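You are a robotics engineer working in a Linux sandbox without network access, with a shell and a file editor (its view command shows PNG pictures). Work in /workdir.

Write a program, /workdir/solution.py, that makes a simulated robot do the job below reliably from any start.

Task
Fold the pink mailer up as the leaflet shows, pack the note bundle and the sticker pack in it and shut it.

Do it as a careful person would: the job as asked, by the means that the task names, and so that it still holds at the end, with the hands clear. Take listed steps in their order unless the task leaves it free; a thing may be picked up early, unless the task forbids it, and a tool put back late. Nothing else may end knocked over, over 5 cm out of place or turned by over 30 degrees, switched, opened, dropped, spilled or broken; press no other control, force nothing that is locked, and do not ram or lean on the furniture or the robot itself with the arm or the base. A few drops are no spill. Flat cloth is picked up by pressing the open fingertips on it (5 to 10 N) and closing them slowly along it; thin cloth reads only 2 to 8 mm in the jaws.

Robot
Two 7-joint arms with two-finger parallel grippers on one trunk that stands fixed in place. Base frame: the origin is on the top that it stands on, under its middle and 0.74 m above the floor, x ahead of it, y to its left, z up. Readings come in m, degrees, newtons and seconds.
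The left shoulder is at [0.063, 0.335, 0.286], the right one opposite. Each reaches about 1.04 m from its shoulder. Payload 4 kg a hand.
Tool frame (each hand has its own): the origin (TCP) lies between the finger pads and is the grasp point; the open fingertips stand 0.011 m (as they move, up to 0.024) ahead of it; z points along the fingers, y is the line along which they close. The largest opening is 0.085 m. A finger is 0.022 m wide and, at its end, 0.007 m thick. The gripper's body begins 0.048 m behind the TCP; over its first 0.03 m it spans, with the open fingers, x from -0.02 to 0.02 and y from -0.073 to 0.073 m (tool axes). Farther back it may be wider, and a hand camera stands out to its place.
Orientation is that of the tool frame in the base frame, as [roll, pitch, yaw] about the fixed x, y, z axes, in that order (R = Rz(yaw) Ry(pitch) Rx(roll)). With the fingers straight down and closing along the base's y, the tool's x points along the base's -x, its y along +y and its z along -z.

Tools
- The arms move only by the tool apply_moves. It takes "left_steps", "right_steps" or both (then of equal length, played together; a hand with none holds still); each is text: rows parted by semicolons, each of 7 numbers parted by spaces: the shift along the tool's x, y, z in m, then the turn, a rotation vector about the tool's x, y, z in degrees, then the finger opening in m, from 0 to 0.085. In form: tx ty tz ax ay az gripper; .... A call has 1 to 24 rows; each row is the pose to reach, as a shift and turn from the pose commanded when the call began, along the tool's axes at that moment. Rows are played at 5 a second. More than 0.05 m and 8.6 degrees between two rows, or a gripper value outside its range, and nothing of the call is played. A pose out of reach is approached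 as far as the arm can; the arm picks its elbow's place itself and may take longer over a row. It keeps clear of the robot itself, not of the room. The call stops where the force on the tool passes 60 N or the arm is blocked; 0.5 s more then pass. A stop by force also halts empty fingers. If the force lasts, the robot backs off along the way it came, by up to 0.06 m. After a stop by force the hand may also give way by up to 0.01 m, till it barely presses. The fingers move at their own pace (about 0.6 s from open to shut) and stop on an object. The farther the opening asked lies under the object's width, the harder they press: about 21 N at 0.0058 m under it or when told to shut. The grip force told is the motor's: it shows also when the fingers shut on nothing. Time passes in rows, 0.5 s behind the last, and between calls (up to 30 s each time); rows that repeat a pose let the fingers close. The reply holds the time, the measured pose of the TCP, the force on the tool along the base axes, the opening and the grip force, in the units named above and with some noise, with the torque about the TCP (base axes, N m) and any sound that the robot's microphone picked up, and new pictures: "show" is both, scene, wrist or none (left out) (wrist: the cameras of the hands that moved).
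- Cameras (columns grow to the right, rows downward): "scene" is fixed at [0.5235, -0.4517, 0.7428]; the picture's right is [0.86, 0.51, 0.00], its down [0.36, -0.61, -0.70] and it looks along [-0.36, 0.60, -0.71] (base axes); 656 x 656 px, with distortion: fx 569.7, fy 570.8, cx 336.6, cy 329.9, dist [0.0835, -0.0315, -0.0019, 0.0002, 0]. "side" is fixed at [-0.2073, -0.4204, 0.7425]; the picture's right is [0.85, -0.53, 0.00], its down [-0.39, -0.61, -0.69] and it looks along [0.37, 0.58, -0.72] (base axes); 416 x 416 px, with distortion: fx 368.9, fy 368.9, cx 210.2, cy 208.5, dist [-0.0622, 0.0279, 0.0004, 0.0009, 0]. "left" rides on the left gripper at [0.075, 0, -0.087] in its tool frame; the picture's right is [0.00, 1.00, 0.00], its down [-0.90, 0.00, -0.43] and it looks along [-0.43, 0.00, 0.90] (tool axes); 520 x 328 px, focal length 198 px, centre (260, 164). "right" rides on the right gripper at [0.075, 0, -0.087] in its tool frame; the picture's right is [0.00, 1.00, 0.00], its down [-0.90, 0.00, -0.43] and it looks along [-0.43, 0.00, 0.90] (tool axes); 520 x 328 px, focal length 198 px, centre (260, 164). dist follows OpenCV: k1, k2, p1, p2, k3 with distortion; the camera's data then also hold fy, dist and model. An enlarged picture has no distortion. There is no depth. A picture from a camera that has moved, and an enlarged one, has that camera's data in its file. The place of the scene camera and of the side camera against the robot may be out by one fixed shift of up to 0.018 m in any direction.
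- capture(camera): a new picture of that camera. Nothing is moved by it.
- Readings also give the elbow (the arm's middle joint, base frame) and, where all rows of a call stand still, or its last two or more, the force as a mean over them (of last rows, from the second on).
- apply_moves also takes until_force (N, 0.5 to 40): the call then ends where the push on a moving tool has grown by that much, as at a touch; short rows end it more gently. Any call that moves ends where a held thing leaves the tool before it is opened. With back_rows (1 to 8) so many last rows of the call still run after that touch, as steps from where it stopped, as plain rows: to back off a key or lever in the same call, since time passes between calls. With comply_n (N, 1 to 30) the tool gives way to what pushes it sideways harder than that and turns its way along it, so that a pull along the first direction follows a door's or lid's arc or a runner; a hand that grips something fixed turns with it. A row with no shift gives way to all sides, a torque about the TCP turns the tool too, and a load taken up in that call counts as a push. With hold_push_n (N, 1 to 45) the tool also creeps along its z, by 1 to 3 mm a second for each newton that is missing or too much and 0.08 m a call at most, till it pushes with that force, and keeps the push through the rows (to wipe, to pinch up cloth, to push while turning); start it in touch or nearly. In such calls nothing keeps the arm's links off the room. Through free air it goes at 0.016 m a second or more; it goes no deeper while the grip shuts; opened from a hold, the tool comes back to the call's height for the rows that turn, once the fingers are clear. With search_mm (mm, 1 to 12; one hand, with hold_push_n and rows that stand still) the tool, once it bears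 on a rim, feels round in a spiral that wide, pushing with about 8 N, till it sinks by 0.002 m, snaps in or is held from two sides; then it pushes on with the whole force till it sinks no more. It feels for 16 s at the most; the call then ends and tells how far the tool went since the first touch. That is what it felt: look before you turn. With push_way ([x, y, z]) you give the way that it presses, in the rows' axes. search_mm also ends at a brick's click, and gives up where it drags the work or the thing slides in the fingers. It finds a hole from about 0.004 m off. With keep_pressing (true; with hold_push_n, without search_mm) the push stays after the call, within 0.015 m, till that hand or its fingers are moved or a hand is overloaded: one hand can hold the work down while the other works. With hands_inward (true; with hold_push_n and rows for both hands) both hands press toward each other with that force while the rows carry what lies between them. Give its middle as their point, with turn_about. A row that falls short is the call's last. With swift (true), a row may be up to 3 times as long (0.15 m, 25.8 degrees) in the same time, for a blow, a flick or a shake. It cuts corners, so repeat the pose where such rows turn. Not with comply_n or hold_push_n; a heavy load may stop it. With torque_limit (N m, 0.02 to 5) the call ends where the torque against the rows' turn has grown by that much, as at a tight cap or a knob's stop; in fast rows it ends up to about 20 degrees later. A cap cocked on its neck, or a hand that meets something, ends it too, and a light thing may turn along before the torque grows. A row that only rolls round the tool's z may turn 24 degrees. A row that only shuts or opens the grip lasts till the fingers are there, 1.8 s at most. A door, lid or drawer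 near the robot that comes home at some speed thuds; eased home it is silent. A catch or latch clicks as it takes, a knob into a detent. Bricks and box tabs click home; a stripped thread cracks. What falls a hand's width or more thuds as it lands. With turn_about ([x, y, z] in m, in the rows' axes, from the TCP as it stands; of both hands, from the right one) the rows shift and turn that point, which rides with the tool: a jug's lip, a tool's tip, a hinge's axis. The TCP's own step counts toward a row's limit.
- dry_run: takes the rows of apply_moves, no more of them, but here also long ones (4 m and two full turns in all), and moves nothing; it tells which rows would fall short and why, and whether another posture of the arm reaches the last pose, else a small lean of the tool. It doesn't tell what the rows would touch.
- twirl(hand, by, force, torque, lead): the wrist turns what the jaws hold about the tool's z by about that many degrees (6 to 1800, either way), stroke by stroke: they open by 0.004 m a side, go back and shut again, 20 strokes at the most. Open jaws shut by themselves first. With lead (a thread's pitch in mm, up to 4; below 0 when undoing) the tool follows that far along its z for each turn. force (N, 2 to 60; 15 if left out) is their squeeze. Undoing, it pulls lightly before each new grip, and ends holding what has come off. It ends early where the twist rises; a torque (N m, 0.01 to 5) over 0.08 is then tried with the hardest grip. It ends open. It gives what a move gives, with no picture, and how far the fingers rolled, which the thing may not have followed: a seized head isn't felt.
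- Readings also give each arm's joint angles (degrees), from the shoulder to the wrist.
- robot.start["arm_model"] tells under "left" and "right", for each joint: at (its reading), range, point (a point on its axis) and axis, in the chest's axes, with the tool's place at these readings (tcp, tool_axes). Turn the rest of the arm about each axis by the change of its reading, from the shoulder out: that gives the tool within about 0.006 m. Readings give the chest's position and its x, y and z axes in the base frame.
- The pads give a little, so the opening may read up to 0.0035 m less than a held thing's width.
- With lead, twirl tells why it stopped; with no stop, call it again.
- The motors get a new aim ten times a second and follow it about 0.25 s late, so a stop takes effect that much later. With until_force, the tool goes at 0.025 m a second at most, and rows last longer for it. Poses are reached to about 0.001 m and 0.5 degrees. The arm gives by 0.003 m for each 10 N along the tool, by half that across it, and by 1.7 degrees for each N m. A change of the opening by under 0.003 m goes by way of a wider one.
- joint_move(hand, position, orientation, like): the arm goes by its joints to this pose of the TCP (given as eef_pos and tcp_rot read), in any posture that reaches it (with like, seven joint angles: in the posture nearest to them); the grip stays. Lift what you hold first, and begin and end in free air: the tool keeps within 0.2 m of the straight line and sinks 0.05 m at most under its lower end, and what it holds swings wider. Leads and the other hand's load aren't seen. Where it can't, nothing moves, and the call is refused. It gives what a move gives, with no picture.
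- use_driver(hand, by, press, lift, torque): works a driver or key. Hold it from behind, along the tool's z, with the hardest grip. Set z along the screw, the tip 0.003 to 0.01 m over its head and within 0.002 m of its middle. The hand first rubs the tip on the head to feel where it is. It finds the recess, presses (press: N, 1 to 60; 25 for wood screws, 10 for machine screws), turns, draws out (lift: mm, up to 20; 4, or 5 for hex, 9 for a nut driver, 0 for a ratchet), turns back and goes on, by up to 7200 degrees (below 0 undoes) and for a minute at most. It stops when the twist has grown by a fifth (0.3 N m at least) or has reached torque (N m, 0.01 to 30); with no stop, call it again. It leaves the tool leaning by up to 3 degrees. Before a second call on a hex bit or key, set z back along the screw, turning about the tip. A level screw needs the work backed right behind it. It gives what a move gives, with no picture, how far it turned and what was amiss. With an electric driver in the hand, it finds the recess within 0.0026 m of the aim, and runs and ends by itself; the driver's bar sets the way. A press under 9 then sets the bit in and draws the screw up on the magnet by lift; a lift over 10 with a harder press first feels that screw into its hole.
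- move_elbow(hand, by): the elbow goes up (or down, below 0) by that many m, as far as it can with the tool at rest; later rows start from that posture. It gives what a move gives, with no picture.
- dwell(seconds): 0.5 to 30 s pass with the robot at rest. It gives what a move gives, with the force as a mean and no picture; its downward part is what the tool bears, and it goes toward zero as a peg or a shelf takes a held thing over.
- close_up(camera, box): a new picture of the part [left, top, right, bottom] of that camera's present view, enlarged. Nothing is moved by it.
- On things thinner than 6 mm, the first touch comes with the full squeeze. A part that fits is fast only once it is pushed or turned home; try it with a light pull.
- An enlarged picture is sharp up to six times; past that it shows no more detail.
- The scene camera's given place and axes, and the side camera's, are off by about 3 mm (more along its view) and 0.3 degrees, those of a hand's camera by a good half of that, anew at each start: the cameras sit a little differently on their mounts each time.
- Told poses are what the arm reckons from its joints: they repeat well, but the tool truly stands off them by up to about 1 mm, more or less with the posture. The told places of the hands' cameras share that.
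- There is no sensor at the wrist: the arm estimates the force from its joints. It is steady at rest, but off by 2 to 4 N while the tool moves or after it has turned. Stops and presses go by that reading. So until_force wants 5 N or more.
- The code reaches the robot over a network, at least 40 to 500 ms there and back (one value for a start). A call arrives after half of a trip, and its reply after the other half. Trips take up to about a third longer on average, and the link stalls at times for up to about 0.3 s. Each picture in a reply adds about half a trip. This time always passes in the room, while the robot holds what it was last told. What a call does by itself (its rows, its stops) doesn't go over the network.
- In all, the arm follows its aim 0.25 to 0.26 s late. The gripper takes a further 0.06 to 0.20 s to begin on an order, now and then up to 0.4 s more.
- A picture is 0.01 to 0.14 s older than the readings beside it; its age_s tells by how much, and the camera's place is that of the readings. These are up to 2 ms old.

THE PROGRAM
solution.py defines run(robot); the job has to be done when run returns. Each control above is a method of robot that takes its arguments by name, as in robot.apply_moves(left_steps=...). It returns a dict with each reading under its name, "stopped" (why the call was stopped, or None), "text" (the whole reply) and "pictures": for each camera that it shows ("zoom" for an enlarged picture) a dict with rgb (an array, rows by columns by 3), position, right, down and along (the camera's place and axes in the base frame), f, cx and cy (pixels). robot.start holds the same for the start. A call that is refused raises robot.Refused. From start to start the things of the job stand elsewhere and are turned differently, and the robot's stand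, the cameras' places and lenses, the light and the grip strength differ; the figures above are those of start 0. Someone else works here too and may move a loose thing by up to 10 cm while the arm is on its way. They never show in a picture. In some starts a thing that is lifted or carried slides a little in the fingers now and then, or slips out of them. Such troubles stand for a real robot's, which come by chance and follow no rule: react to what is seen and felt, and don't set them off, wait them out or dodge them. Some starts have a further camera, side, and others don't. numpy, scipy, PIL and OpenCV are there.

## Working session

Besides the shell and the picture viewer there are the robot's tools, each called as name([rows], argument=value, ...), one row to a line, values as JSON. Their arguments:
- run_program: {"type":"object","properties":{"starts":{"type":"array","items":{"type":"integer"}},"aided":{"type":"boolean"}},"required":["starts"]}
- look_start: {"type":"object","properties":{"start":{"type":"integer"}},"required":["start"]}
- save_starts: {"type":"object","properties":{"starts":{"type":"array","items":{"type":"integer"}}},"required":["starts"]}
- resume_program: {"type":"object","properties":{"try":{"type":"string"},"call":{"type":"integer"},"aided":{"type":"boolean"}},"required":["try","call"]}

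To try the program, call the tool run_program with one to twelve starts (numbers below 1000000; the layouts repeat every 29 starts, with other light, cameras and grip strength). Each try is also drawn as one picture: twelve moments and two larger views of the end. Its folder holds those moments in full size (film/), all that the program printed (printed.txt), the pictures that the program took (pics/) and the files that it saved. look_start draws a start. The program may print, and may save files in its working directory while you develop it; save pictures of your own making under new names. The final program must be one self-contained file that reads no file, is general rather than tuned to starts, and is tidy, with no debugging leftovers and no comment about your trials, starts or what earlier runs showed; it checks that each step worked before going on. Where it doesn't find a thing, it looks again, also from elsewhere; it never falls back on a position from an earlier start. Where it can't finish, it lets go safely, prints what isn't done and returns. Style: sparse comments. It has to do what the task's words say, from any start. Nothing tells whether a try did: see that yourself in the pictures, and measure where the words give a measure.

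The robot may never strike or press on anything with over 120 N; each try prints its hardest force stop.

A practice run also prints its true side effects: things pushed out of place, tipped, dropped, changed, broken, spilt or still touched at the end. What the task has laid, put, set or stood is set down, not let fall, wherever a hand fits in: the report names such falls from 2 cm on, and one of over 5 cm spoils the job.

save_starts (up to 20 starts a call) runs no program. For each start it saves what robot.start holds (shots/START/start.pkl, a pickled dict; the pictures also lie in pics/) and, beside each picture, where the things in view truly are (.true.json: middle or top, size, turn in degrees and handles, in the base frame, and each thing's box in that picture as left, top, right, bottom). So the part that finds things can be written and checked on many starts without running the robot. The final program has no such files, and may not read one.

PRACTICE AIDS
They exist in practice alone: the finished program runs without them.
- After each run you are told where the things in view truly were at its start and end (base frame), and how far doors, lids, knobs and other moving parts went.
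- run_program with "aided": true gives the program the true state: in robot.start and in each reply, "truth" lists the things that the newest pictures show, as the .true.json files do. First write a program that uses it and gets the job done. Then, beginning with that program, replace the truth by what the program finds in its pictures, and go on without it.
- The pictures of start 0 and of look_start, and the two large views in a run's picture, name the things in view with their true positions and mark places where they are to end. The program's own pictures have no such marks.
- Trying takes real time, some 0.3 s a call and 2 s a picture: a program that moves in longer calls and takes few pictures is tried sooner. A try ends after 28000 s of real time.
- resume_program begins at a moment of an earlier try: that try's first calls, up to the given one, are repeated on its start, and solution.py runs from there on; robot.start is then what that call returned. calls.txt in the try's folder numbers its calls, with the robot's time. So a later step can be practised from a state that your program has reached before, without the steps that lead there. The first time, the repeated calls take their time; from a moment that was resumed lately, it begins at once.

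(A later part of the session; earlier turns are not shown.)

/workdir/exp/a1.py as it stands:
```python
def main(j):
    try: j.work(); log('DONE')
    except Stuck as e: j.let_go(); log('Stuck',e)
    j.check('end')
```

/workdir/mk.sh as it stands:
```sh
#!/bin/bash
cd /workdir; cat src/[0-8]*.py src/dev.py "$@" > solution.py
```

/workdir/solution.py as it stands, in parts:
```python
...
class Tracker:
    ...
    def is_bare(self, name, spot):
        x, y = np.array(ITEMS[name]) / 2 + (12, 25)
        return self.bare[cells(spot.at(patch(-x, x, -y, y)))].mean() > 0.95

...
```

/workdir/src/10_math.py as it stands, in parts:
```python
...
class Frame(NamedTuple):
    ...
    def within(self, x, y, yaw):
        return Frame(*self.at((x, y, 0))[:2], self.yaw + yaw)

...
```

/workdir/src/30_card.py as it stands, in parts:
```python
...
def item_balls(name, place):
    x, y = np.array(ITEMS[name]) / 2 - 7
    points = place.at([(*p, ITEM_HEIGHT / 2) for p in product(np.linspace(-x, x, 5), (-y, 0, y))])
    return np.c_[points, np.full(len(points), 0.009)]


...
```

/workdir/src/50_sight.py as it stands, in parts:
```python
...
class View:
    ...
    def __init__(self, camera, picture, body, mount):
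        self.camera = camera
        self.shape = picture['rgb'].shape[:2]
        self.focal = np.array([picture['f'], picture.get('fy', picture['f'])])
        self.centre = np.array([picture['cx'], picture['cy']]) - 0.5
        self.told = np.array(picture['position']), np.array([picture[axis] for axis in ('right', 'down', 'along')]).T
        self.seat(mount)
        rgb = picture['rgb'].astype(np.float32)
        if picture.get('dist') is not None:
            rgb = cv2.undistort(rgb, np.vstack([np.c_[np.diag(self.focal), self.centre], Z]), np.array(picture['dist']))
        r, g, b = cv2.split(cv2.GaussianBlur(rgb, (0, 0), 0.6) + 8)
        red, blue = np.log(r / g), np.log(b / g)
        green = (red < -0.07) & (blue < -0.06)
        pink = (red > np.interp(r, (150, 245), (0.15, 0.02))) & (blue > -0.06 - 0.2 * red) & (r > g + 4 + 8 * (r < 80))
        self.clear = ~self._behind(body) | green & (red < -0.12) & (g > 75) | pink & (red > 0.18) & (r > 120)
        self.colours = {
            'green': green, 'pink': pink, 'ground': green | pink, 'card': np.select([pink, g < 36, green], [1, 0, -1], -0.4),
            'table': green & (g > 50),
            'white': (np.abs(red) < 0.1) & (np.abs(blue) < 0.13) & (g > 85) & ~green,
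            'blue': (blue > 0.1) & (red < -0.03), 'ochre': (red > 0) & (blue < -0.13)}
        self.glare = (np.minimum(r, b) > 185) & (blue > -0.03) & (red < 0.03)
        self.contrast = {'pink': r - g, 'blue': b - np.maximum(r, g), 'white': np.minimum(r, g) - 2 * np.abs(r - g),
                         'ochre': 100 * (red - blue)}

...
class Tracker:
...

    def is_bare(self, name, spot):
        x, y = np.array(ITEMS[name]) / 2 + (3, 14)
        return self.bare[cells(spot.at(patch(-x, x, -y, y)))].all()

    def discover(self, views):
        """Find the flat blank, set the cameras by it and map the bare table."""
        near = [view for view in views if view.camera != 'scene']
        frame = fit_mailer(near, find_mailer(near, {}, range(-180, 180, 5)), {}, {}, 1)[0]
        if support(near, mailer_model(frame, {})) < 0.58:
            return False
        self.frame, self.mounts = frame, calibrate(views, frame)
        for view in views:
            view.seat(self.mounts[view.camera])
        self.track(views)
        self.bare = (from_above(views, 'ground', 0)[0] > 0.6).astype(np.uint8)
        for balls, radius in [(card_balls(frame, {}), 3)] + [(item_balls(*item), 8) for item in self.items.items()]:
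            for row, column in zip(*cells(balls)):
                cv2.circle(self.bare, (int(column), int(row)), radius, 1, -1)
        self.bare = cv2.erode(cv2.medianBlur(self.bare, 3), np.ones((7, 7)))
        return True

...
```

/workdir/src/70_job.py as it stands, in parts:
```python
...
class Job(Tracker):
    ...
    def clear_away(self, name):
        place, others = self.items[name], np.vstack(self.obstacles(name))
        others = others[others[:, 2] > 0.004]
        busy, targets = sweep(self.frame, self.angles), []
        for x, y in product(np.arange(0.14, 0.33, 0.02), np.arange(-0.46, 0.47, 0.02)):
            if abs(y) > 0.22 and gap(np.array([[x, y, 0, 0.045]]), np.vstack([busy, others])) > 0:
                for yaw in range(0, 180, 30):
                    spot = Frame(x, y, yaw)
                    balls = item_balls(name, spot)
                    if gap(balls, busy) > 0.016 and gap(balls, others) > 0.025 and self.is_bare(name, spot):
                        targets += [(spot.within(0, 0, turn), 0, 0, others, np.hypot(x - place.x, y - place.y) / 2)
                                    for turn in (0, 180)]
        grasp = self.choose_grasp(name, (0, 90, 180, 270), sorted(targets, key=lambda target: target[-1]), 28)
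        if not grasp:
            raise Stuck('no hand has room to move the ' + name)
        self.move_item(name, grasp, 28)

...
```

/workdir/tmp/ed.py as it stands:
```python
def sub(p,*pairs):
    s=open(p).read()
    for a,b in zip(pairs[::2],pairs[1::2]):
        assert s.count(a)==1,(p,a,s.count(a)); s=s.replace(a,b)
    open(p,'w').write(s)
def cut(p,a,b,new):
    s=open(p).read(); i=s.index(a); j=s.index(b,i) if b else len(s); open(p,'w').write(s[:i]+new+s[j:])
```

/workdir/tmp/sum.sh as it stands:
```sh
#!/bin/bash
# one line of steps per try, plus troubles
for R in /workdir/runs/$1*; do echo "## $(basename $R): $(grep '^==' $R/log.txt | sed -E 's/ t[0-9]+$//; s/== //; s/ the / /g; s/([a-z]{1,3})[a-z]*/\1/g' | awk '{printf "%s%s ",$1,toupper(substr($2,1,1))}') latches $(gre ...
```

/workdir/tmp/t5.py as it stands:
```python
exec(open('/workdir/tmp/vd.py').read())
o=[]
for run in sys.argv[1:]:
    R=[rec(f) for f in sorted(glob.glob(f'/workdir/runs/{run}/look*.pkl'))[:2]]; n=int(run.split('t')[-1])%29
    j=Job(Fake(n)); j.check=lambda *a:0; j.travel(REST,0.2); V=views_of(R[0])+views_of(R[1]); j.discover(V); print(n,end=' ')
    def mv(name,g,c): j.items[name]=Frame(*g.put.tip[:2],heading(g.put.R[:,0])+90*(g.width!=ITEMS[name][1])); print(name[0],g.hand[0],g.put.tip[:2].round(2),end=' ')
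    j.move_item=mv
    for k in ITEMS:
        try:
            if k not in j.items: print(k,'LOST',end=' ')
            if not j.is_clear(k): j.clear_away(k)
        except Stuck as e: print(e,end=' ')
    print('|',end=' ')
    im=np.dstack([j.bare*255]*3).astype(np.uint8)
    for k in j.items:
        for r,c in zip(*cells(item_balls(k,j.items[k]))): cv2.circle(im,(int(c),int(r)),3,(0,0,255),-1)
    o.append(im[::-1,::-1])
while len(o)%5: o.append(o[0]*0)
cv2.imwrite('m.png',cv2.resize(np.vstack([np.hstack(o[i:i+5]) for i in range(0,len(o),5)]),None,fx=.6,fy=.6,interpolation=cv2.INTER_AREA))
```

View /workdir/tmp/m.png

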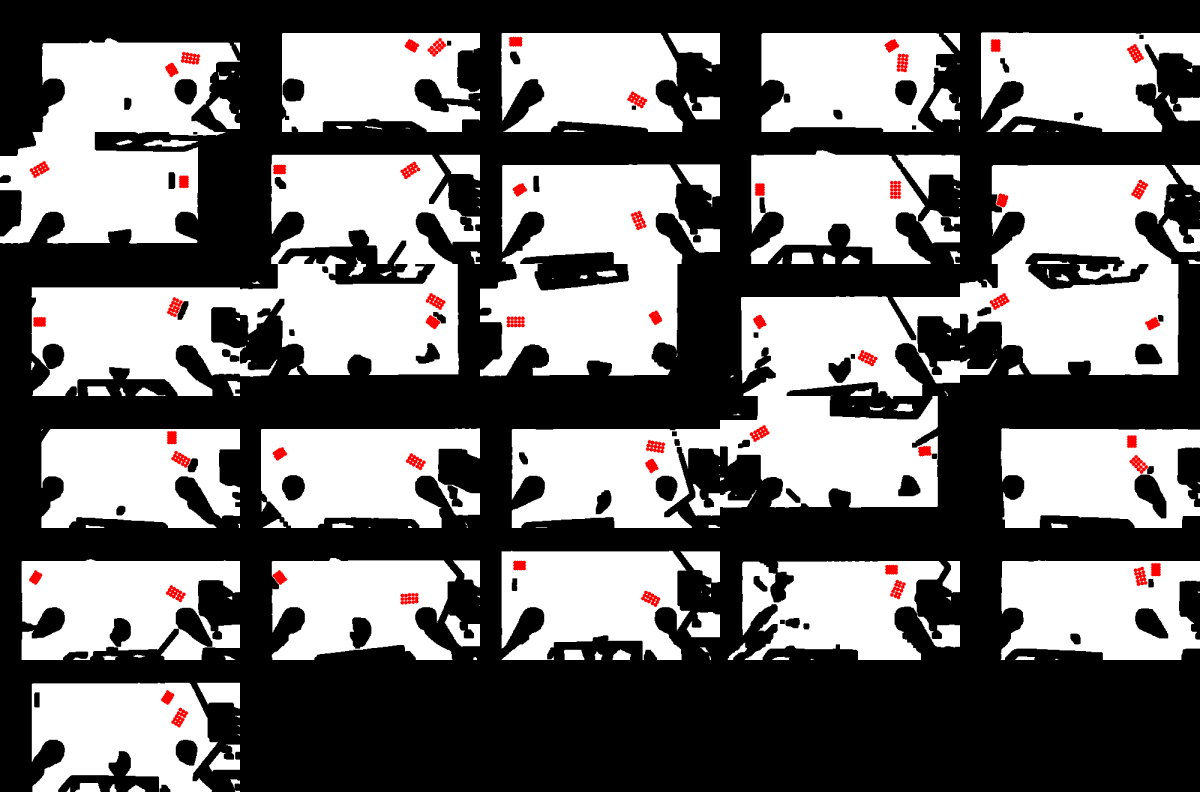

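```bash
cd /workdir/tmp && cat > e.py <<'EOF'
from ed import *
sub('/workdir/src/50_sight.py','''            rgb = cv2.undistort(rgb, np.vstack([np.c_[np.diag(self.focal), self.centre], Z]), np.array(picture['dist']))
''','''            lens = np.vstack([np.c_[np.diag(self.focal), self.centre], Z])
            maps = cv2.initUndistortRectifyMap(lens, np.array(picture['dist']), None, lens, self.shape[::-1], cv2.CV_32FC1)
            rgb = cv2.remap(rgb, *maps, cv2.INTER_LINEAR, borderMode=cv2.BORDER_REPLICATE)
''','def is_bare(self','def bareness(self','-y, y)))].all()','-y, y)))].mean()','(item_balls(*item), 8)','(item_balls(*item), 11)')
sub('/workdir/src/70_job.py','''                    balls = item_balls(name, spot)
''','''                    balls, bare = item_balls(name, spot), self.bareness(name, spot)
''','''and self.is_bare(name, spot):
                        targets += [(spot.within(0, 0, turn), 0, 0, others, np.hypot(x - place.x, y - place.y) / 2)
                                    for turn in (0, 180)]''','''and bare > 0.85:
                        cost = np.hypot(x - place.x, y - place.y) / 2 + 8 * (1 - bare)
                        targets += [(spot.within(0, 0, turn), 0, 0, others, cost) for turn in (0, 180)]''')
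EOF
python3 e.py; python3 t5.py 066_start80 062_start74 061_start69; cd ..; ./mk.sh exp/a1.py
```

```text
22 s r [ 0.3  -0.38] | 16 n l [0.32 0.4 ] | 11 n l [0.32 0.4 ] | 
```

run_program(starts=[82,83,84,85,86,87], aided=true)

```text
start 82: the program ran to its end; ended at 572 s after 251 calls; force stops 0; side effects: none; picture: runs/067_start82/film.png
truly, at the start (base frame, m): pink mailer middle [0.201, -0.034, 0.001], turned 87.0 degrees; note bundle middle [0.236, -0.314, 0.009], turned 73.0 degrees; pink mailer inside top [0.197, -0.034, 0.002], turned 87.0 degrees; sticker pack middle [0.2, 0.343, 0.009], turned -81.0 degrees; pink mailer left front ear middle [0.279, -0.146, 0.001], turned to -0.0 degrees (shut 90.0, open 0.0); pink mailer right front ear middle [0.289, 0.07, 0.001], turned to -0.0 degrees (shut 90.0, open 0.0); pink mailer front wall middle [0.285, -0.038, 0.001], turned to 0.0 degrees (shut 90.0, open 0.0); pink mailer left outer wall middle [0.196, -0.149, 0.001], turned to -0.0 degrees (shut 90.0, open 0.0); pink mailer left wall top middle [0.194, -0.179, 0.001], turned to 0.0 degrees (shut 90.0, open 0.0); pink mailer left inner wall middle [0.193, -0.21, 0.001], turned to 0.0 degrees (shut 90.0, open 0.0); pink mailer right wall top middle [0.208, 0.111, 0.001], turned to 0.0 degrees (shut 90.0, open 0.0); pink mailer right inner wall middle [0.21, 0.141, 0.001], turned to 0.0 degrees (shut 90.0, open 0.0); pink mailer right outer wall middle [0.207, 0.08, 0.001], turned to -0.0 degrees (shut 90.0, open 0.0); pink mailer left back ear middle [0.113, -0.138, 0.001], turned to 0.0 degrees (shut 90.0, open 0.0)
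truly, at the end (base frame, m): pink mailer middle [0.214, -0.002, 0.001], turned 97.0 degrees; note bundle middle [0.2, 0.044, 0.011], turned -176.0 degrees; pink mailer inside top [0.21, -0.002, 0.002], turned 97.0 degrees; sticker pack middle [0.228, -0.032, 0.011], turned 7.0 degrees; pink mailer left wall top middle [0.224, -0.085, 0.058], turned to 85.9 degrees (shut 90.0, open 0.0); pink mailer right wall top middle [0.204, 0.082, 0.058], turned to 95.3 degrees (shut 90.0, open 0.0); pink mailer left front ear middle [0.257, -0.081, 0.029], turned to 89.5 degrees (shut 90.0, open 0.0); pink mailer left lid wing middle [0.225, -0.079, 0.036], turned to 88.7 degrees (shut 90.0, open 0.0); pink mailer right front ear middle [0.237, 0.085, 0.029], turned to 89.5 degrees (shut 90.0, open 0.0); pink mailer left outer wall middle [0.224, -0.087, 0.03], turned to 89.5 degrees (shut 90.0, open 0.0); pink mailer left inner wall middle [0.223, -0.082, 0.03], turned to 93.6 degrees (shut 90.0, open 0.0); pink mailer right lid wing middle [0.206, 0.076, 0.036], turned to 87.7 degrees (shut 90.0, open 0.0); pink mailer right outer wall middle [0.204, 0.084, 0.03], turned to 89.6 degrees (shut 90.0, open 0.0); pink mailer right inner wall middle [0.204, 0.079, 0.03], turned to 85.1 degrees (shut 90.0, open 0.0); pink mailer left back ear middle [0.193, -0.088, 0.027], turned to 89.5 degrees (shut 90.0, open 0.0); pink mailer lid middle [0.214, -0.002, 0.057], turned to 89.4 degrees (shut 90.0, open 0.0)
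truly, parts that move: pink mailer left front ear turns from 90 (shut) to 0 (open) degrees: -0 at the start, -22.2 to 157.6 on the way, 89.5 at the end; pink mailer right front ear turns from 90 (shut) to 0 (open) degrees: -0 at the start, -22.2 to 154 on the way, 89.5 at the end; pink mailer front wall turns from 90 (shut) to 0 (open) degrees: 0 at the start, 0 to 147 on the way, 86.6 at the end; pink mailer left outer wall turns from 90 (shut) to 0 (open) degrees: -0 at the start, -0 to 90.6 on the way, 89.5 at the end; pink mailer left wall top turns from 90 (shut) to 0 (open) degrees: 0 at the start, 0 to 87.8 on the way, 85.9 at the end; pink mailer left inner wall turns from 90 (shut) to 0 (open) degrees: 0 at the start, 0 to 135 on the way, 93.6 at the end; pink mailer right wall top turns from 90 (shut) to 0 (open) degrees: 0 at the start, -0.3 to 95.5 on the way, 95.3 at the end; pink mailer right inner wall turns from 90 (shut) to 0 (open) degrees: 0 at the start, 0 to 128.4 on the way, 85.1 at the end

start 83: the program ran to its end; ended at 534 s after 270 calls; force stops 0; side effects: none; picture: runs/067_start83/film.png
truly, at the start (base frame, m): pink mailer middle [0.162, -0.074, 0.001], turned 96.0 degrees; note bundle middle [0.161, -0.319, 0.01], turned 68.0 degrees; pink mailer inside top [0.158, -0.074, 0.002], turned 96.0 degrees; sticker pack middle [0.233, 0.264, 0.009], turned -48.0 degrees; slotted wall middle [0.222, -0.545, 0.044], turned 90.0 degrees; plywood wall middle [0.184, -0.545, 0.044], turned 90.0 degrees; pink mailer right front ear middle [0.233, 0.042, 0.001], turned to -0.0 degrees (shut 90.0, open 0.0); plywood wall middle [0.146, -0.545, 0.044], turned 90.0 degrees; pink mailer front wall middle [0.246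, -0.065, 0.001], turned to -0.0 degrees (shut 90.0, open 0.0)
truly, at the end (base frame, m): pink mailer middle [0.202, 0.001, 0.001], turned 89.0 degrees; note bundle middle [0.201, -0.037, 0.011], turned -7.0 degrees; sticker pack middle [0.218, 0.032, 0.011], turned -1.0 degrees; pink mailer right wall top middle [0.204, 0.085, 0.058], turned to 95.4 degrees (shut 90.0, open 0.0); pink mailer left wall top middle [0.2, -0.083, 0.058], turned to 90.3 degrees (shut 90.0, open 0.0); pink mailer right front ear middle [0.237, 0.084, 0.03], turned to 89.5 degrees (shut 90.0, open 0.0); pink mailer left front ear middle [0.233, -0.083, 0.03], turned to 89.5 degrees (shut 90.0, open 0.0); pink mailer right lid wing middle [0.206, 0.079, 0.036], turned to 87.9 degrees (shut 90.0, open 0.0); pink mailer left lid wing middle [0.202, -0.077, 0.036], turned to 88.5 degrees (shut 90.0, open 0.0); pink mailer right outer wall middle [0.204, 0.087, 0.03], turned to 89.6 degrees (shut 90.0, open 0.0); pink mailer right inner wall middle [0.204, 0.082, 0.03], turned to 84.8 degrees (shut 90.0, open 0.0); pink mailer left outer wall middle [0.2, -0.085, 0.03], turned to 89.5 degrees (shut 90.0, open 0.0); pink mailer left inner wall middle [0.2, -0.08, 0.03], turned to 89.3 degrees (shut 90.0, open 0.0); pink mailer right back ear middle [0.173, 0.085, 0.027], turned to 89.5 degrees (shut 90.0, open 0.0); pink mailer left back ear middle [0.169, -0.082, 0.027], turned to 89.5 degrees (shut 90.0, open 0.0); pink mailer lid middle [0.202, 0.001, 0.057], turned to 89.6 degrees (shut 90.0, open 0.0)
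truly, parts that move: pink mailer right front ear turns from 90 (shut) to 0 (open) degrees: -0 at the start, -19.5 to 153.4 on the way, 89.5 at the end; pink mailer front wall turns from 90 (shut) to 0 (open) degrees: -0 at the start, -0 to 146.1 on the way, 86.2 at the end; pink mailer left front ear turns from 90 (shut) to 0 (open) degrees: -0 at the start, -19.5 to 155.6 on the way, 89.5 at the end; pink mailer left wall top turns from 90 (shut) to 0 (open) degrees: -0 at the start, -0 to 90.8 on the way, 90.3 at the end; pink mailer left outer wall turns from 90 (shut) to 0 (open) degrees: -0 at the start, -0 to 90.5 on the way, 89.5 at the end; pink mailer left inner wall turns from 90 (shut) to 0 (open) degrees: -0 at the start, -0 to 135.1 on the way, 89.3 at the end; pink mailer right inner wall turns from 90 (shut) to 0 (open) degrees: 0 at the start, 0 to 129.6 on the way, 84.8 at the end; pink mailer right wall top turns from 90 (shut) to 0 (open) degrees: 0 at the start, -0.5 to 96 on the way, 95.4 at the end

start 84: the program ran to its end; ended at 603 s after 258 calls; force stops 0; side effects: none; picture: runs/067_start84/film.png
truly, at the start (base frame, m): pink mailer middle [0.156, 0.136, 0.001], turned 120.0 degrees; note bundle middle [0.157, -0.185, 0.009], turned -4.0 degrees; pink mailer inside top [0.153, 0.134, 0.002], turned 120.0 degrees; sticker pack middle [0.156, 0.417, 0.009], turned 87.0 degrees; pink mailer left front ear middle [0.282, 0.083, 0.001], turned to -0.0 degrees (shut 90.0, open 0.0); pink mailer left inner wall middle [0.243, -0.017, 0.001], turned to 0.0 degrees (shut 90.0, open 0.0); pink mailer left wall top middle [0.228, 0.01, 0.001], turned to 0.0 degrees (shut 90.0, open 0.0); pink mailer left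 outer wall middle [0.213, 0.036, 0.001], turned to -0.0 degrees (shut 90.0, open 0.0); pink mailer front wall middle [0.229, 0.178, 0.001], turned to 0.0 degrees (shut 90.0, open 0.0); pink mailer left back ear middle [0.138, 0.001, 0.001], turned to 0.0 degrees (shut 90.0, open 0.0); pink mailer back wall middle [0.083, 0.094, 0.001], turned to -0.0 degrees (shut 90.0, open 0.0); pink mailer left lid wing middle [0.058, -0.034, 0.001], turned to 0.0 degrees (shut 90.0, open 0.0); pink mailer right front ear middle [0.175, 0.271, 0.001], turned to -0.0 degrees (shut 90.0, open 0.0); pink mailer right outer wall middle [0.1, 0.235, 0.001], turned to -0.0 degrees (shut 90.0, open 0.0); pink mailer lid middle [0.011, 0.053, 0.001], turned to -0.0 degrees (shut 90.0, open 0.0)
truly, at the end (base frame, m): pink mailer middle [0.209, -0.001, 0.001], turned 96.0 degrees; note bundle middle [0.208, 0.038, 0.011], turned 2.0 degrees; pink mailer inside top [0.205, -0.001, 0.002], turned 96.0 degrees; sticker pack middle [0.223, -0.034, 0.011], turned 13.0 degrees; pink mailer left wall top middle [0.219, -0.084, 0.058], turned to 86.7 degrees (shut 90.0, open 0.0); pink mailer right wall top middle [0.2, 0.082, 0.058], turned to 94.7 degrees (shut 90.0, open 0.0); pink mailer left front ear middle [0.251, -0.08, 0.029], turned to 89.5 degrees (shut 90.0, open 0.0); pink mailer left lid wing middle [0.219, -0.078, 0.036], turned to 88.7 degrees (shut 90.0, open 0.0); pink mailer right front ear middle [0.232, 0.086, 0.029], turned to 89.5 degrees (shut 90.0, open 0.0); pink mailer left outer wall middle [0.219, -0.086, 0.03], turned to 89.5 degrees (shut 90.0, open 0.0); pink mailer left inner wall middle [0.218, -0.081, 0.03], turned to 92.8 degrees (shut 90.0, open 0.0);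 pink mailer right lid wing middle [0.202, 0.077, 0.036], turned to 87.7 degrees (shut 90.0, open 0.0); pink mailer right outer wall middle [0.2, 0.085, 0.03], turned to 89.6 degrees (shut 90.0, open 0.0); pink mailer right inner wall middle [0.2, 0.08, 0.03], turned to 85.7 degrees (shut 90.0, open 0.0); pink mailer left back ear middle [0.188, -0.087, 0.027], turned to 89.5 degrees (shut 90.0, open 0.0); pink mailer lid middle [0.209, -0.001, 0.057], turned to 89.9 degrees (shut 90.0, open 0.0)
truly, parts that move: pink mailer left front ear turns from 90 (shut) to 0 (open) degrees: -0 at the start, -20.9 to 156.4 on the way, 89.5 at the end; pink mailer left inner wall turns from 90 (shut) to 0 (open) degrees: 0 at the start, 0 to 135.2 on the way, 92.8 at the end; pink mailer left wall top turns from 90 (shut) to 0 (open) degrees: 0 at the start, -0.8 to 88.3 on the way, 86.7 at the end; pink mailer left outer wall turns from 90 (shut) to 0 (open) degrees: -0 at the start, -0.1 to 90.6 on the way, 89.5 at the end; pink mailer front wall turns from 90 (shut) to 0 (open) degrees: 0 at the start, 0 to 146.6 on the way, 87.6 at the end; pink mailer left back ear turns from 90 (shut) to 0 (open) degrees: 0 at the start, -26.5 to 155.4 on the way, 89.5 at the end; pink mailer back wall turns from 90 (shut) to 0 (open) degrees: -0 at the start, -0.1 to 148.5 on the way, 90.9 at the end; pink mailer left lid wing turns from 90 (shut) to 0 (open) degrees: 0 at the start, -0.1 to 92.3 on the way, 88.7 at the end

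start 85: the program ran to its end; ended at 552 s after 282 calls; force stops 0; side effects: none; picture: runs/067_start85/film.png
truly, at the start (base frame, m): pink mailer middle [0.166, 0.001, 0.001], turned 59.0 degrees; note bundle middle [0.216, -0.354, 0.009], turned -99.0 degrees; pink mailer inside top [0.163, 0.003, 0.002], turned 59.0 degrees; sticker pack middle [0.144, 0.259, 0.009], turned -35.0 degrees; pink mailer right front ear middle [0.292, 0.052, 0.001], turned to -0.0 degrees (shut 90.0, open 0.0); pink mailer right inner wall middle [0.256, 0.152, 0.001], turned to 0.0 degrees (shut 90.0, open 0.0); pink mailer right wall top middle [0.24, 0.126, 0.001], turned to 0.0 degrees (shut 90.0, open 0.0); pink mailer right outer wall middle [0.225, 0.1, 0.001], turned to -0.0 degrees (shut 90.0, open 0.0); pink mailer front wall middle [0.238, -0.042, 0.001], turned to 0.0 degrees (shut 90.0, open 0.0); pink mailer right back ear middle [0.15, 0.136, 0.001], turned to 0.0 degrees (shut 90.0, open 0.0); pink mailer left front ear middle [0.182, -0.134, 0.001], turned to -0.0 degrees (shut 90.0, open 0.0)
truly, at the end (base frame, m): pink mailer middle [0.208, 0.001, 0.001], turned 90.0 degrees; note bundle middle [0.201, -0.033, 0.011], turned -2.0 degrees; pink mailer inside top [0.204, 0.001, 0.002], turned 90.0 degrees; sticker pack middle [0.219, 0.034, 0.011], turned -2.0 degrees; pink mailer left wall top middle [0.207, -0.083, 0.058], turned to 91.7 degrees (shut 90.0, open 0.0); pink mailer right wall top middle [0.208, 0.084, 0.058], turned to 93.0 degrees (shut 90.0, open 0.0); pink mailer left front ear middle [0.241, -0.083, 0.03], turned to 89.5 degrees (shut 90.0, open 0.0); pink mailer right front ear middle [0.241, 0.084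, 0.03], turned to 89.5 degrees (shut 90.0, open 0.0); pink mailer left lid wing middle [0.207, -0.077, 0.036], turned to 88.5 degrees (shut 90.0, open 0.0); pink mailer right lid wing middle [0.208, 0.079, 0.036], turned to 87.7 degrees (shut 90.0, open 0.0); pink mailer left outer wall middle [0.207, -0.085, 0.03], turned to 89.5 degrees (shut 90.0, open 0.0); pink mailer right outer wall middle [0.208, 0.087, 0.03], turned to 89.5 degrees (shut 90.0, open 0.0); pink mailer left inner wall middle [0.207, -0.08, 0.03], turned to 88.0 degrees (shut 90.0, open 0.0); pink mailer right inner wall middle [0.208, 0.082, 0.03], turned to 87.5 degrees (shut 90.0, open 0.0); pink mailer left back ear middle [0.176, -0.083, 0.028], turned to 89.5 degrees (shut 90.0, open 0.0); pink mailer right back ear middle [0.176, 0.084, 0.028], turned to 89.5 degrees (shut 90.0, open 0.0)
truly, parts that move: pink mailer right front ear turns from 90 (shut) to 0 (open) degrees: -0 at the start, -22.1 to 156.4 on the way, 89.5 at the end; pink mailer right inner wall turns from 90 (shut) to 0 (open) degrees: 0 at the start, 0 to 129.9 on the way, 87.5 at the end; pink mailer right wall top turns from 90 (shut) to 0 (open) degrees: 0 at the start, -0.1 to 93.2 on the way, 93 at the end; pink mailer right outer wall turns from 90 (shut) to 0 (open) degrees: -0 at the start, -0.2 to 90.5 on the way, 89.5 at the end; pink mailer front wall turns from 90 (shut) to 0 (open) degrees: 0 at the start, 0 to 147 on the way, 86.1 at the end; pink mailer right back ear turns from 90 (shut) to 0 (open) degrees: 0 at the start, -23 to 153.4 on the way, 89.5 at the end; pink mailer left front ear turns from 90 (shut) to 0 (open) degrees: -0 at the start, -22.1 to 156.5 on the way, 89.5 at the end; pink mailer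 left outer wall turns from 90 (shut) to 0 (open) degrees: -0 at the start, -0 to 90.6 on the way, 89.5 at the end

start 86: the program ran to its end; ended at 607 s after 252 calls; force stops 0; side effects: none; picture: runs/067_start86/film.png
truly, at the start (base frame, m): pink mailer middle [0.212, -0.016, 0.001], turned 84.0 degrees; note bundle middle [0.27, -0.386, 0.009], turned -47.0 degrees; pink mailer inside top [0.208, -0.016, 0.002], turned 84.0 degrees; sticker pack middle [0.202, 0.329, 0.009], turned -153.0 degrees; pink mailer right front ear middle [0.306, 0.082, 0.001], turned to -0.0 degrees (shut 90.0, open 0.0); pink mailer left front ear middle [0.283, -0.133, 0.001], turned to -0.0 degrees (shut 90.0, open 0.0); pink mailer right inner wall middle [0.231, 0.158, 0.001], turned to 0.0 degrees (shut 90.0, open 0.0); pink mailer right wall top middle [0.228, 0.128, 0.001], turned to 0.0 degrees (shut 90.0, open 0.0); pink mailer right outer wall middle [0.224, 0.097, 0.001], turned to -0.0 degrees (shut 90.0, open 0.0); pink mailer left inner wall middle [0.193, -0.191, 0.001], turned to 0.0 degrees (shut 90.0, open 0.0); pink mailer left wall top middle [0.196, -0.161, 0.001], turned to 0.0 degrees (shut 90.0, open 0.0); pink mailer front wall middle [0.296, -0.026, 0.001], turned to 0.0 degrees (shut 90.0, open 0.0); slotted wall middle [0.222, -0.545, 0.044], turned 90.0 degrees; pink mailer left outer wall middle [0.199, -0.13, 0.001], turned to -0.0 degrees (shut 90.0, open 0.0); plywood wall middle [0.184, -0.545, 0.044], turned 90.0 degrees; pink mailer right back ear middle [0.141, 0.1, 0.001], turned to 0.0 degrees (shut 90.0, open 0.0)
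truly, at the end (base frame, m): pink mailer middle [0.209, 0.0, 0.001], turned 91.0 degrees; note bundle middle [0.205, 0.034, 0.011], turned 180.0 degrees; pink mailer inside top [0.205, 0.0, 0.002], turned 91.0 degrees; sticker pack middle [0.209, -0.033, 0.011], turned -177.0 degrees; pink mailer left wall top middle [0.21, -0.084, 0.058], turned to 88.2 degrees (shut 90.0, open 0.0); pink mailer right wall top middle [0.208, 0.083, 0.058], turned to 89.7 degrees (shut 90.0, open 0.0); pink mailer left front ear middle [0.245, -0.083, 0.03], turned to 89.5 degrees (shut 90.0, open 0.0); pink mailer right front ear middle [0.242, 0.084, 0.03], turned to 89.5 degrees (shut 90.0, open 0.0); pink mailer left lid wing middle [0.212, -0.078, 0.036], turned to 88.5 degrees (shut 90.0, open 0.0); pink mailer right lid wing middle [0.21, 0.078, 0.036], turned to 87.7 degrees (shut 90.0, open 0.0); pink mailer left outer wall middle [0.21, -0.086, 0.03], turned to 89.5 degrees (shut 90.0, open 0.0); pink mailer left inner wall middle [0.21, -0.081, 0.03], turned to 91.5 degrees (shut 90.0, open 0.0); pink mailer right outer wall middle [0.208, 0.086, 0.03], turned to 89.6 degrees (shut 90.0, open 0.0); pink mailer right inner wall middle [0.208, 0.081, 0.03], turned to 90.8 degrees (shut 90.0, open 0.0); pink mailer left back ear middle [0.18, -0.084, 0.027], turned to 89.5 degrees (shut 90.0, open 0.0); pink mailer right back ear middle [0.177, 0.083, 0.027], turned to 89.5 degrees (shut 90.0, open 0.0)
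truly, parts that move: pink mailer right front ear turns from 90 (shut) to 0 (open) degrees: -0 at the start, -18.3 to 157.2 on the way, 89.5 at the end; pink mailer left front ear turns from 90 (shut) to 0 (open) degrees: -0 at the start, -18.3 to 158.7 on the way, 89.5 at the end; pink mailer right inner wall turns from 90 (shut) to 0 (open) degrees: 0 at the start, 0 to 129.3 on the way, 90.8 at the end; pink mailer right wall top turns from 90 (shut) to 0 (open) degrees: 0 at the start, 0 to 89.8 on the way, 89.7 at the end; pink mailer right outer wall turns from 90 (shut) to 0 (open) degrees: -0 at the start, -0.2 to 90.5 on the way, 89.6 at the end; pink mailer left inner wall turns from 90 (shut) to 0 (open) degrees: 0 at the start, 0 to 132.3 on the way, 91.5 at the end; pink mailer left wall top turns from 90 (shut) to 0 (open) degrees: 0 at the start, 0 to 89.8 on the way, 88.2 at the end; pink mailer front wall turns from 90 (shut) to 0 (open) degrees: 0 at the start, 0 to 145.7 on the way, 84.3 at the end

start 87: the program ran to its end; ended at 626 s after 254 calls; force stops 0; side effects: none; picture: runs/067_start87/film.png
truly, at the start (base frame, m): pink mailer middle [0.162, 0.111, 0.001], turned 115.0 degrees; note bundle middle [0.01, -0.187, 0.009], turned 61.0 degrees; pink mailer inside top [0.159, 0.109, 0.002], turned 115.0 degrees; sticker pack middle [0.242, 0.372, 0.009], turned 120.0 degrees; pink mailer left front ear middle [0.284, 0.049, 0.001], turned to -0.0 degrees (shut 90.0, open 0.0); pink mailer left inner wall middle [0.238, -0.048, 0.001], turned to 0.0 degrees (shut 90.0, open 0.0); pink mailer left wall top middle [0.225, -0.02, 0.001], turned to 0.0 degrees (shut 90.0, open 0.0); pink mailer left outer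 wall middle [0.211, 0.008, 0.001], turned to -0.0 degrees (shut 90.0, open 0.0); pink mailer front wall middle [0.238, 0.147, 0.001], turned to 0.0 degrees (shut 90.0, open 0.0); pink mailer left back ear middle [0.134, -0.022, 0.001], turned to 0.0 degrees (shut 90.0, open 0.0); pink mailer back wall middle [0.086, 0.075, 0.001], turned to -0.0 degrees (shut 90.0, open 0.0); pink mailer right front ear middle [0.191, 0.244, 0.001], turned to -0.0 degrees (shut 90.0, open 0.0); pink mailer left lid wing middle [0.051, -0.051, 0.001], turned to 0.0 degrees (shut 90.0, open 0.0)
truly, at the end (base frame, m): pink mailer middle [0.212, -0.001, 0.001], turned 97.0 degrees; note bundle middle [0.209, -0.035, 0.011], turned -5.0 degrees; pink mailer inside top [0.208, -0.001, 0.002], turned 97.0 degrees; sticker pack middle [0.217, 0.031, 0.011], turned 176.0 degrees; pink mailer left wall top middle [0.221, -0.084, 0.058], turned to 91.2 degrees (shut 90.0, open 0.0); pink mailer right wall top middle [0.202, 0.082, 0.058], turned to 92.9 degrees (shut 90.0, open 0.0); pink mailer left front ear middle [0.254, -0.08, 0.029], turned to 89.5 degrees (shut 90.0, open 0.0); pink mailer right front ear middle [0.234, 0.086, 0.029], turned to 89.5 degrees (shut 90.0, open 0.0); pink mailer left lid wing middle [0.221, -0.079, 0.036], turned to 88.4 degrees (shut 90.0, open 0.0); pink mailer left outer wall middle [0.222, -0.086, 0.03], turned to 89.5 degrees (shut 90.0, open 0.0); pink mailer left inner wall middle [0.221, -0.082, 0.03], turned to 88.6 degrees (shut 90.0, open 0.0); pink mailer right lid wing middle [0.202, 0.077, 0.036], turned to 87.7 degrees (shut 90.0, open 0.0); pink mailer right outer wall middle [0.202, 0.085, 0.03], turned to 89.6 degrees (shut 90.0,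 open 0.0); pink mailer right inner wall middle [0.202, 0.08, 0.03], turned to 87.5 degrees (shut 90.0, open 0.0); pink mailer left back ear middle [0.19, -0.088, 0.028], turned to 89.5 degrees (shut 90.0, open 0.0); pink mailer lid middle [0.21, -0.001, 0.057], turned to 91.5 degrees (shut 90.0, open 0.0)
truly, parts that move: pink mailer left front ear turns from 90 (shut) to 0 (open) degrees: -0 at the start, -19.2 to 155.4 on the way, 89.5 at the end; pink mailer left inner wall turns from 90 (shut) to 0 (open) degrees: 0 at the start, 0 to 134 on the way, 88.6 at the end; pink mailer left wall top turns from 90 (shut) to 0 (open) degrees: 0 at the start, 0 to 92.8 on the way, 91.2 at the end; pink mailer left outer wall turns from 90 (shut) to 0 (open) degrees: -0 at the start, -0 to 90.6 on the way, 89.5 at the end; pink mailer front wall turns from 90 (shut) to 0 (open) degrees: 0 at the start, 0 to 146 on the way, 87.5 at the end; pink mailer left back ear turns from 90 (shut) to 0 (open) degrees: 0 at the start, -24.7 to 153.8 on the way, 89.5 at the end; pink mailer back wall turns from 90 (shut) to 0 (open) degrees: -0 at the start, -0 to 147.9 on the way, 89.6 at the end; pink mailer right front ear turns from 90 (shut) to 0 (open) degrees: -0 at the start, -19.2 to 154.8 on the way, 89.5 at the end
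```

```bash
cd /workdir; tmp/sum.sh 067
```

```text
## 067_start82: finF movS raiF briB raiB briM folI folI locR locL pacN pacS lowL tucI  latches 3
DONE
## 067_start83: finF movN movS raiF briB raiB briM folI folI locR locL pacN pacS lowL tucI  latches 3
DONE
## 067_start84: finF movN raiF briB raiB briM folI folI locR locL pacN pacS lowL tucI  latches 3
DONE
## 067_start85: finF movS raiF briB raiB briM folI folI locR locL pacN pacN pacN pacN pacS lowL tucI  latches 3
While trying to pack the note bundle: it has moved.
While trying to pack the note bundle: it is not in the fingers.
DONE
## 067_start86: finF movS raiF briB raiB briM folI folI locR locL pacN pacS lowL tucI  latches 4
197 UNSEEN (224 -1 90) [0.4 -5.7 -0.2] 0.89 nin s[0 1 0]
DONE
## 067_start87: finF movS raiF briB raiB briM folI folI locR locL pacN pacS lowL tucI  latches 3
DONE
```

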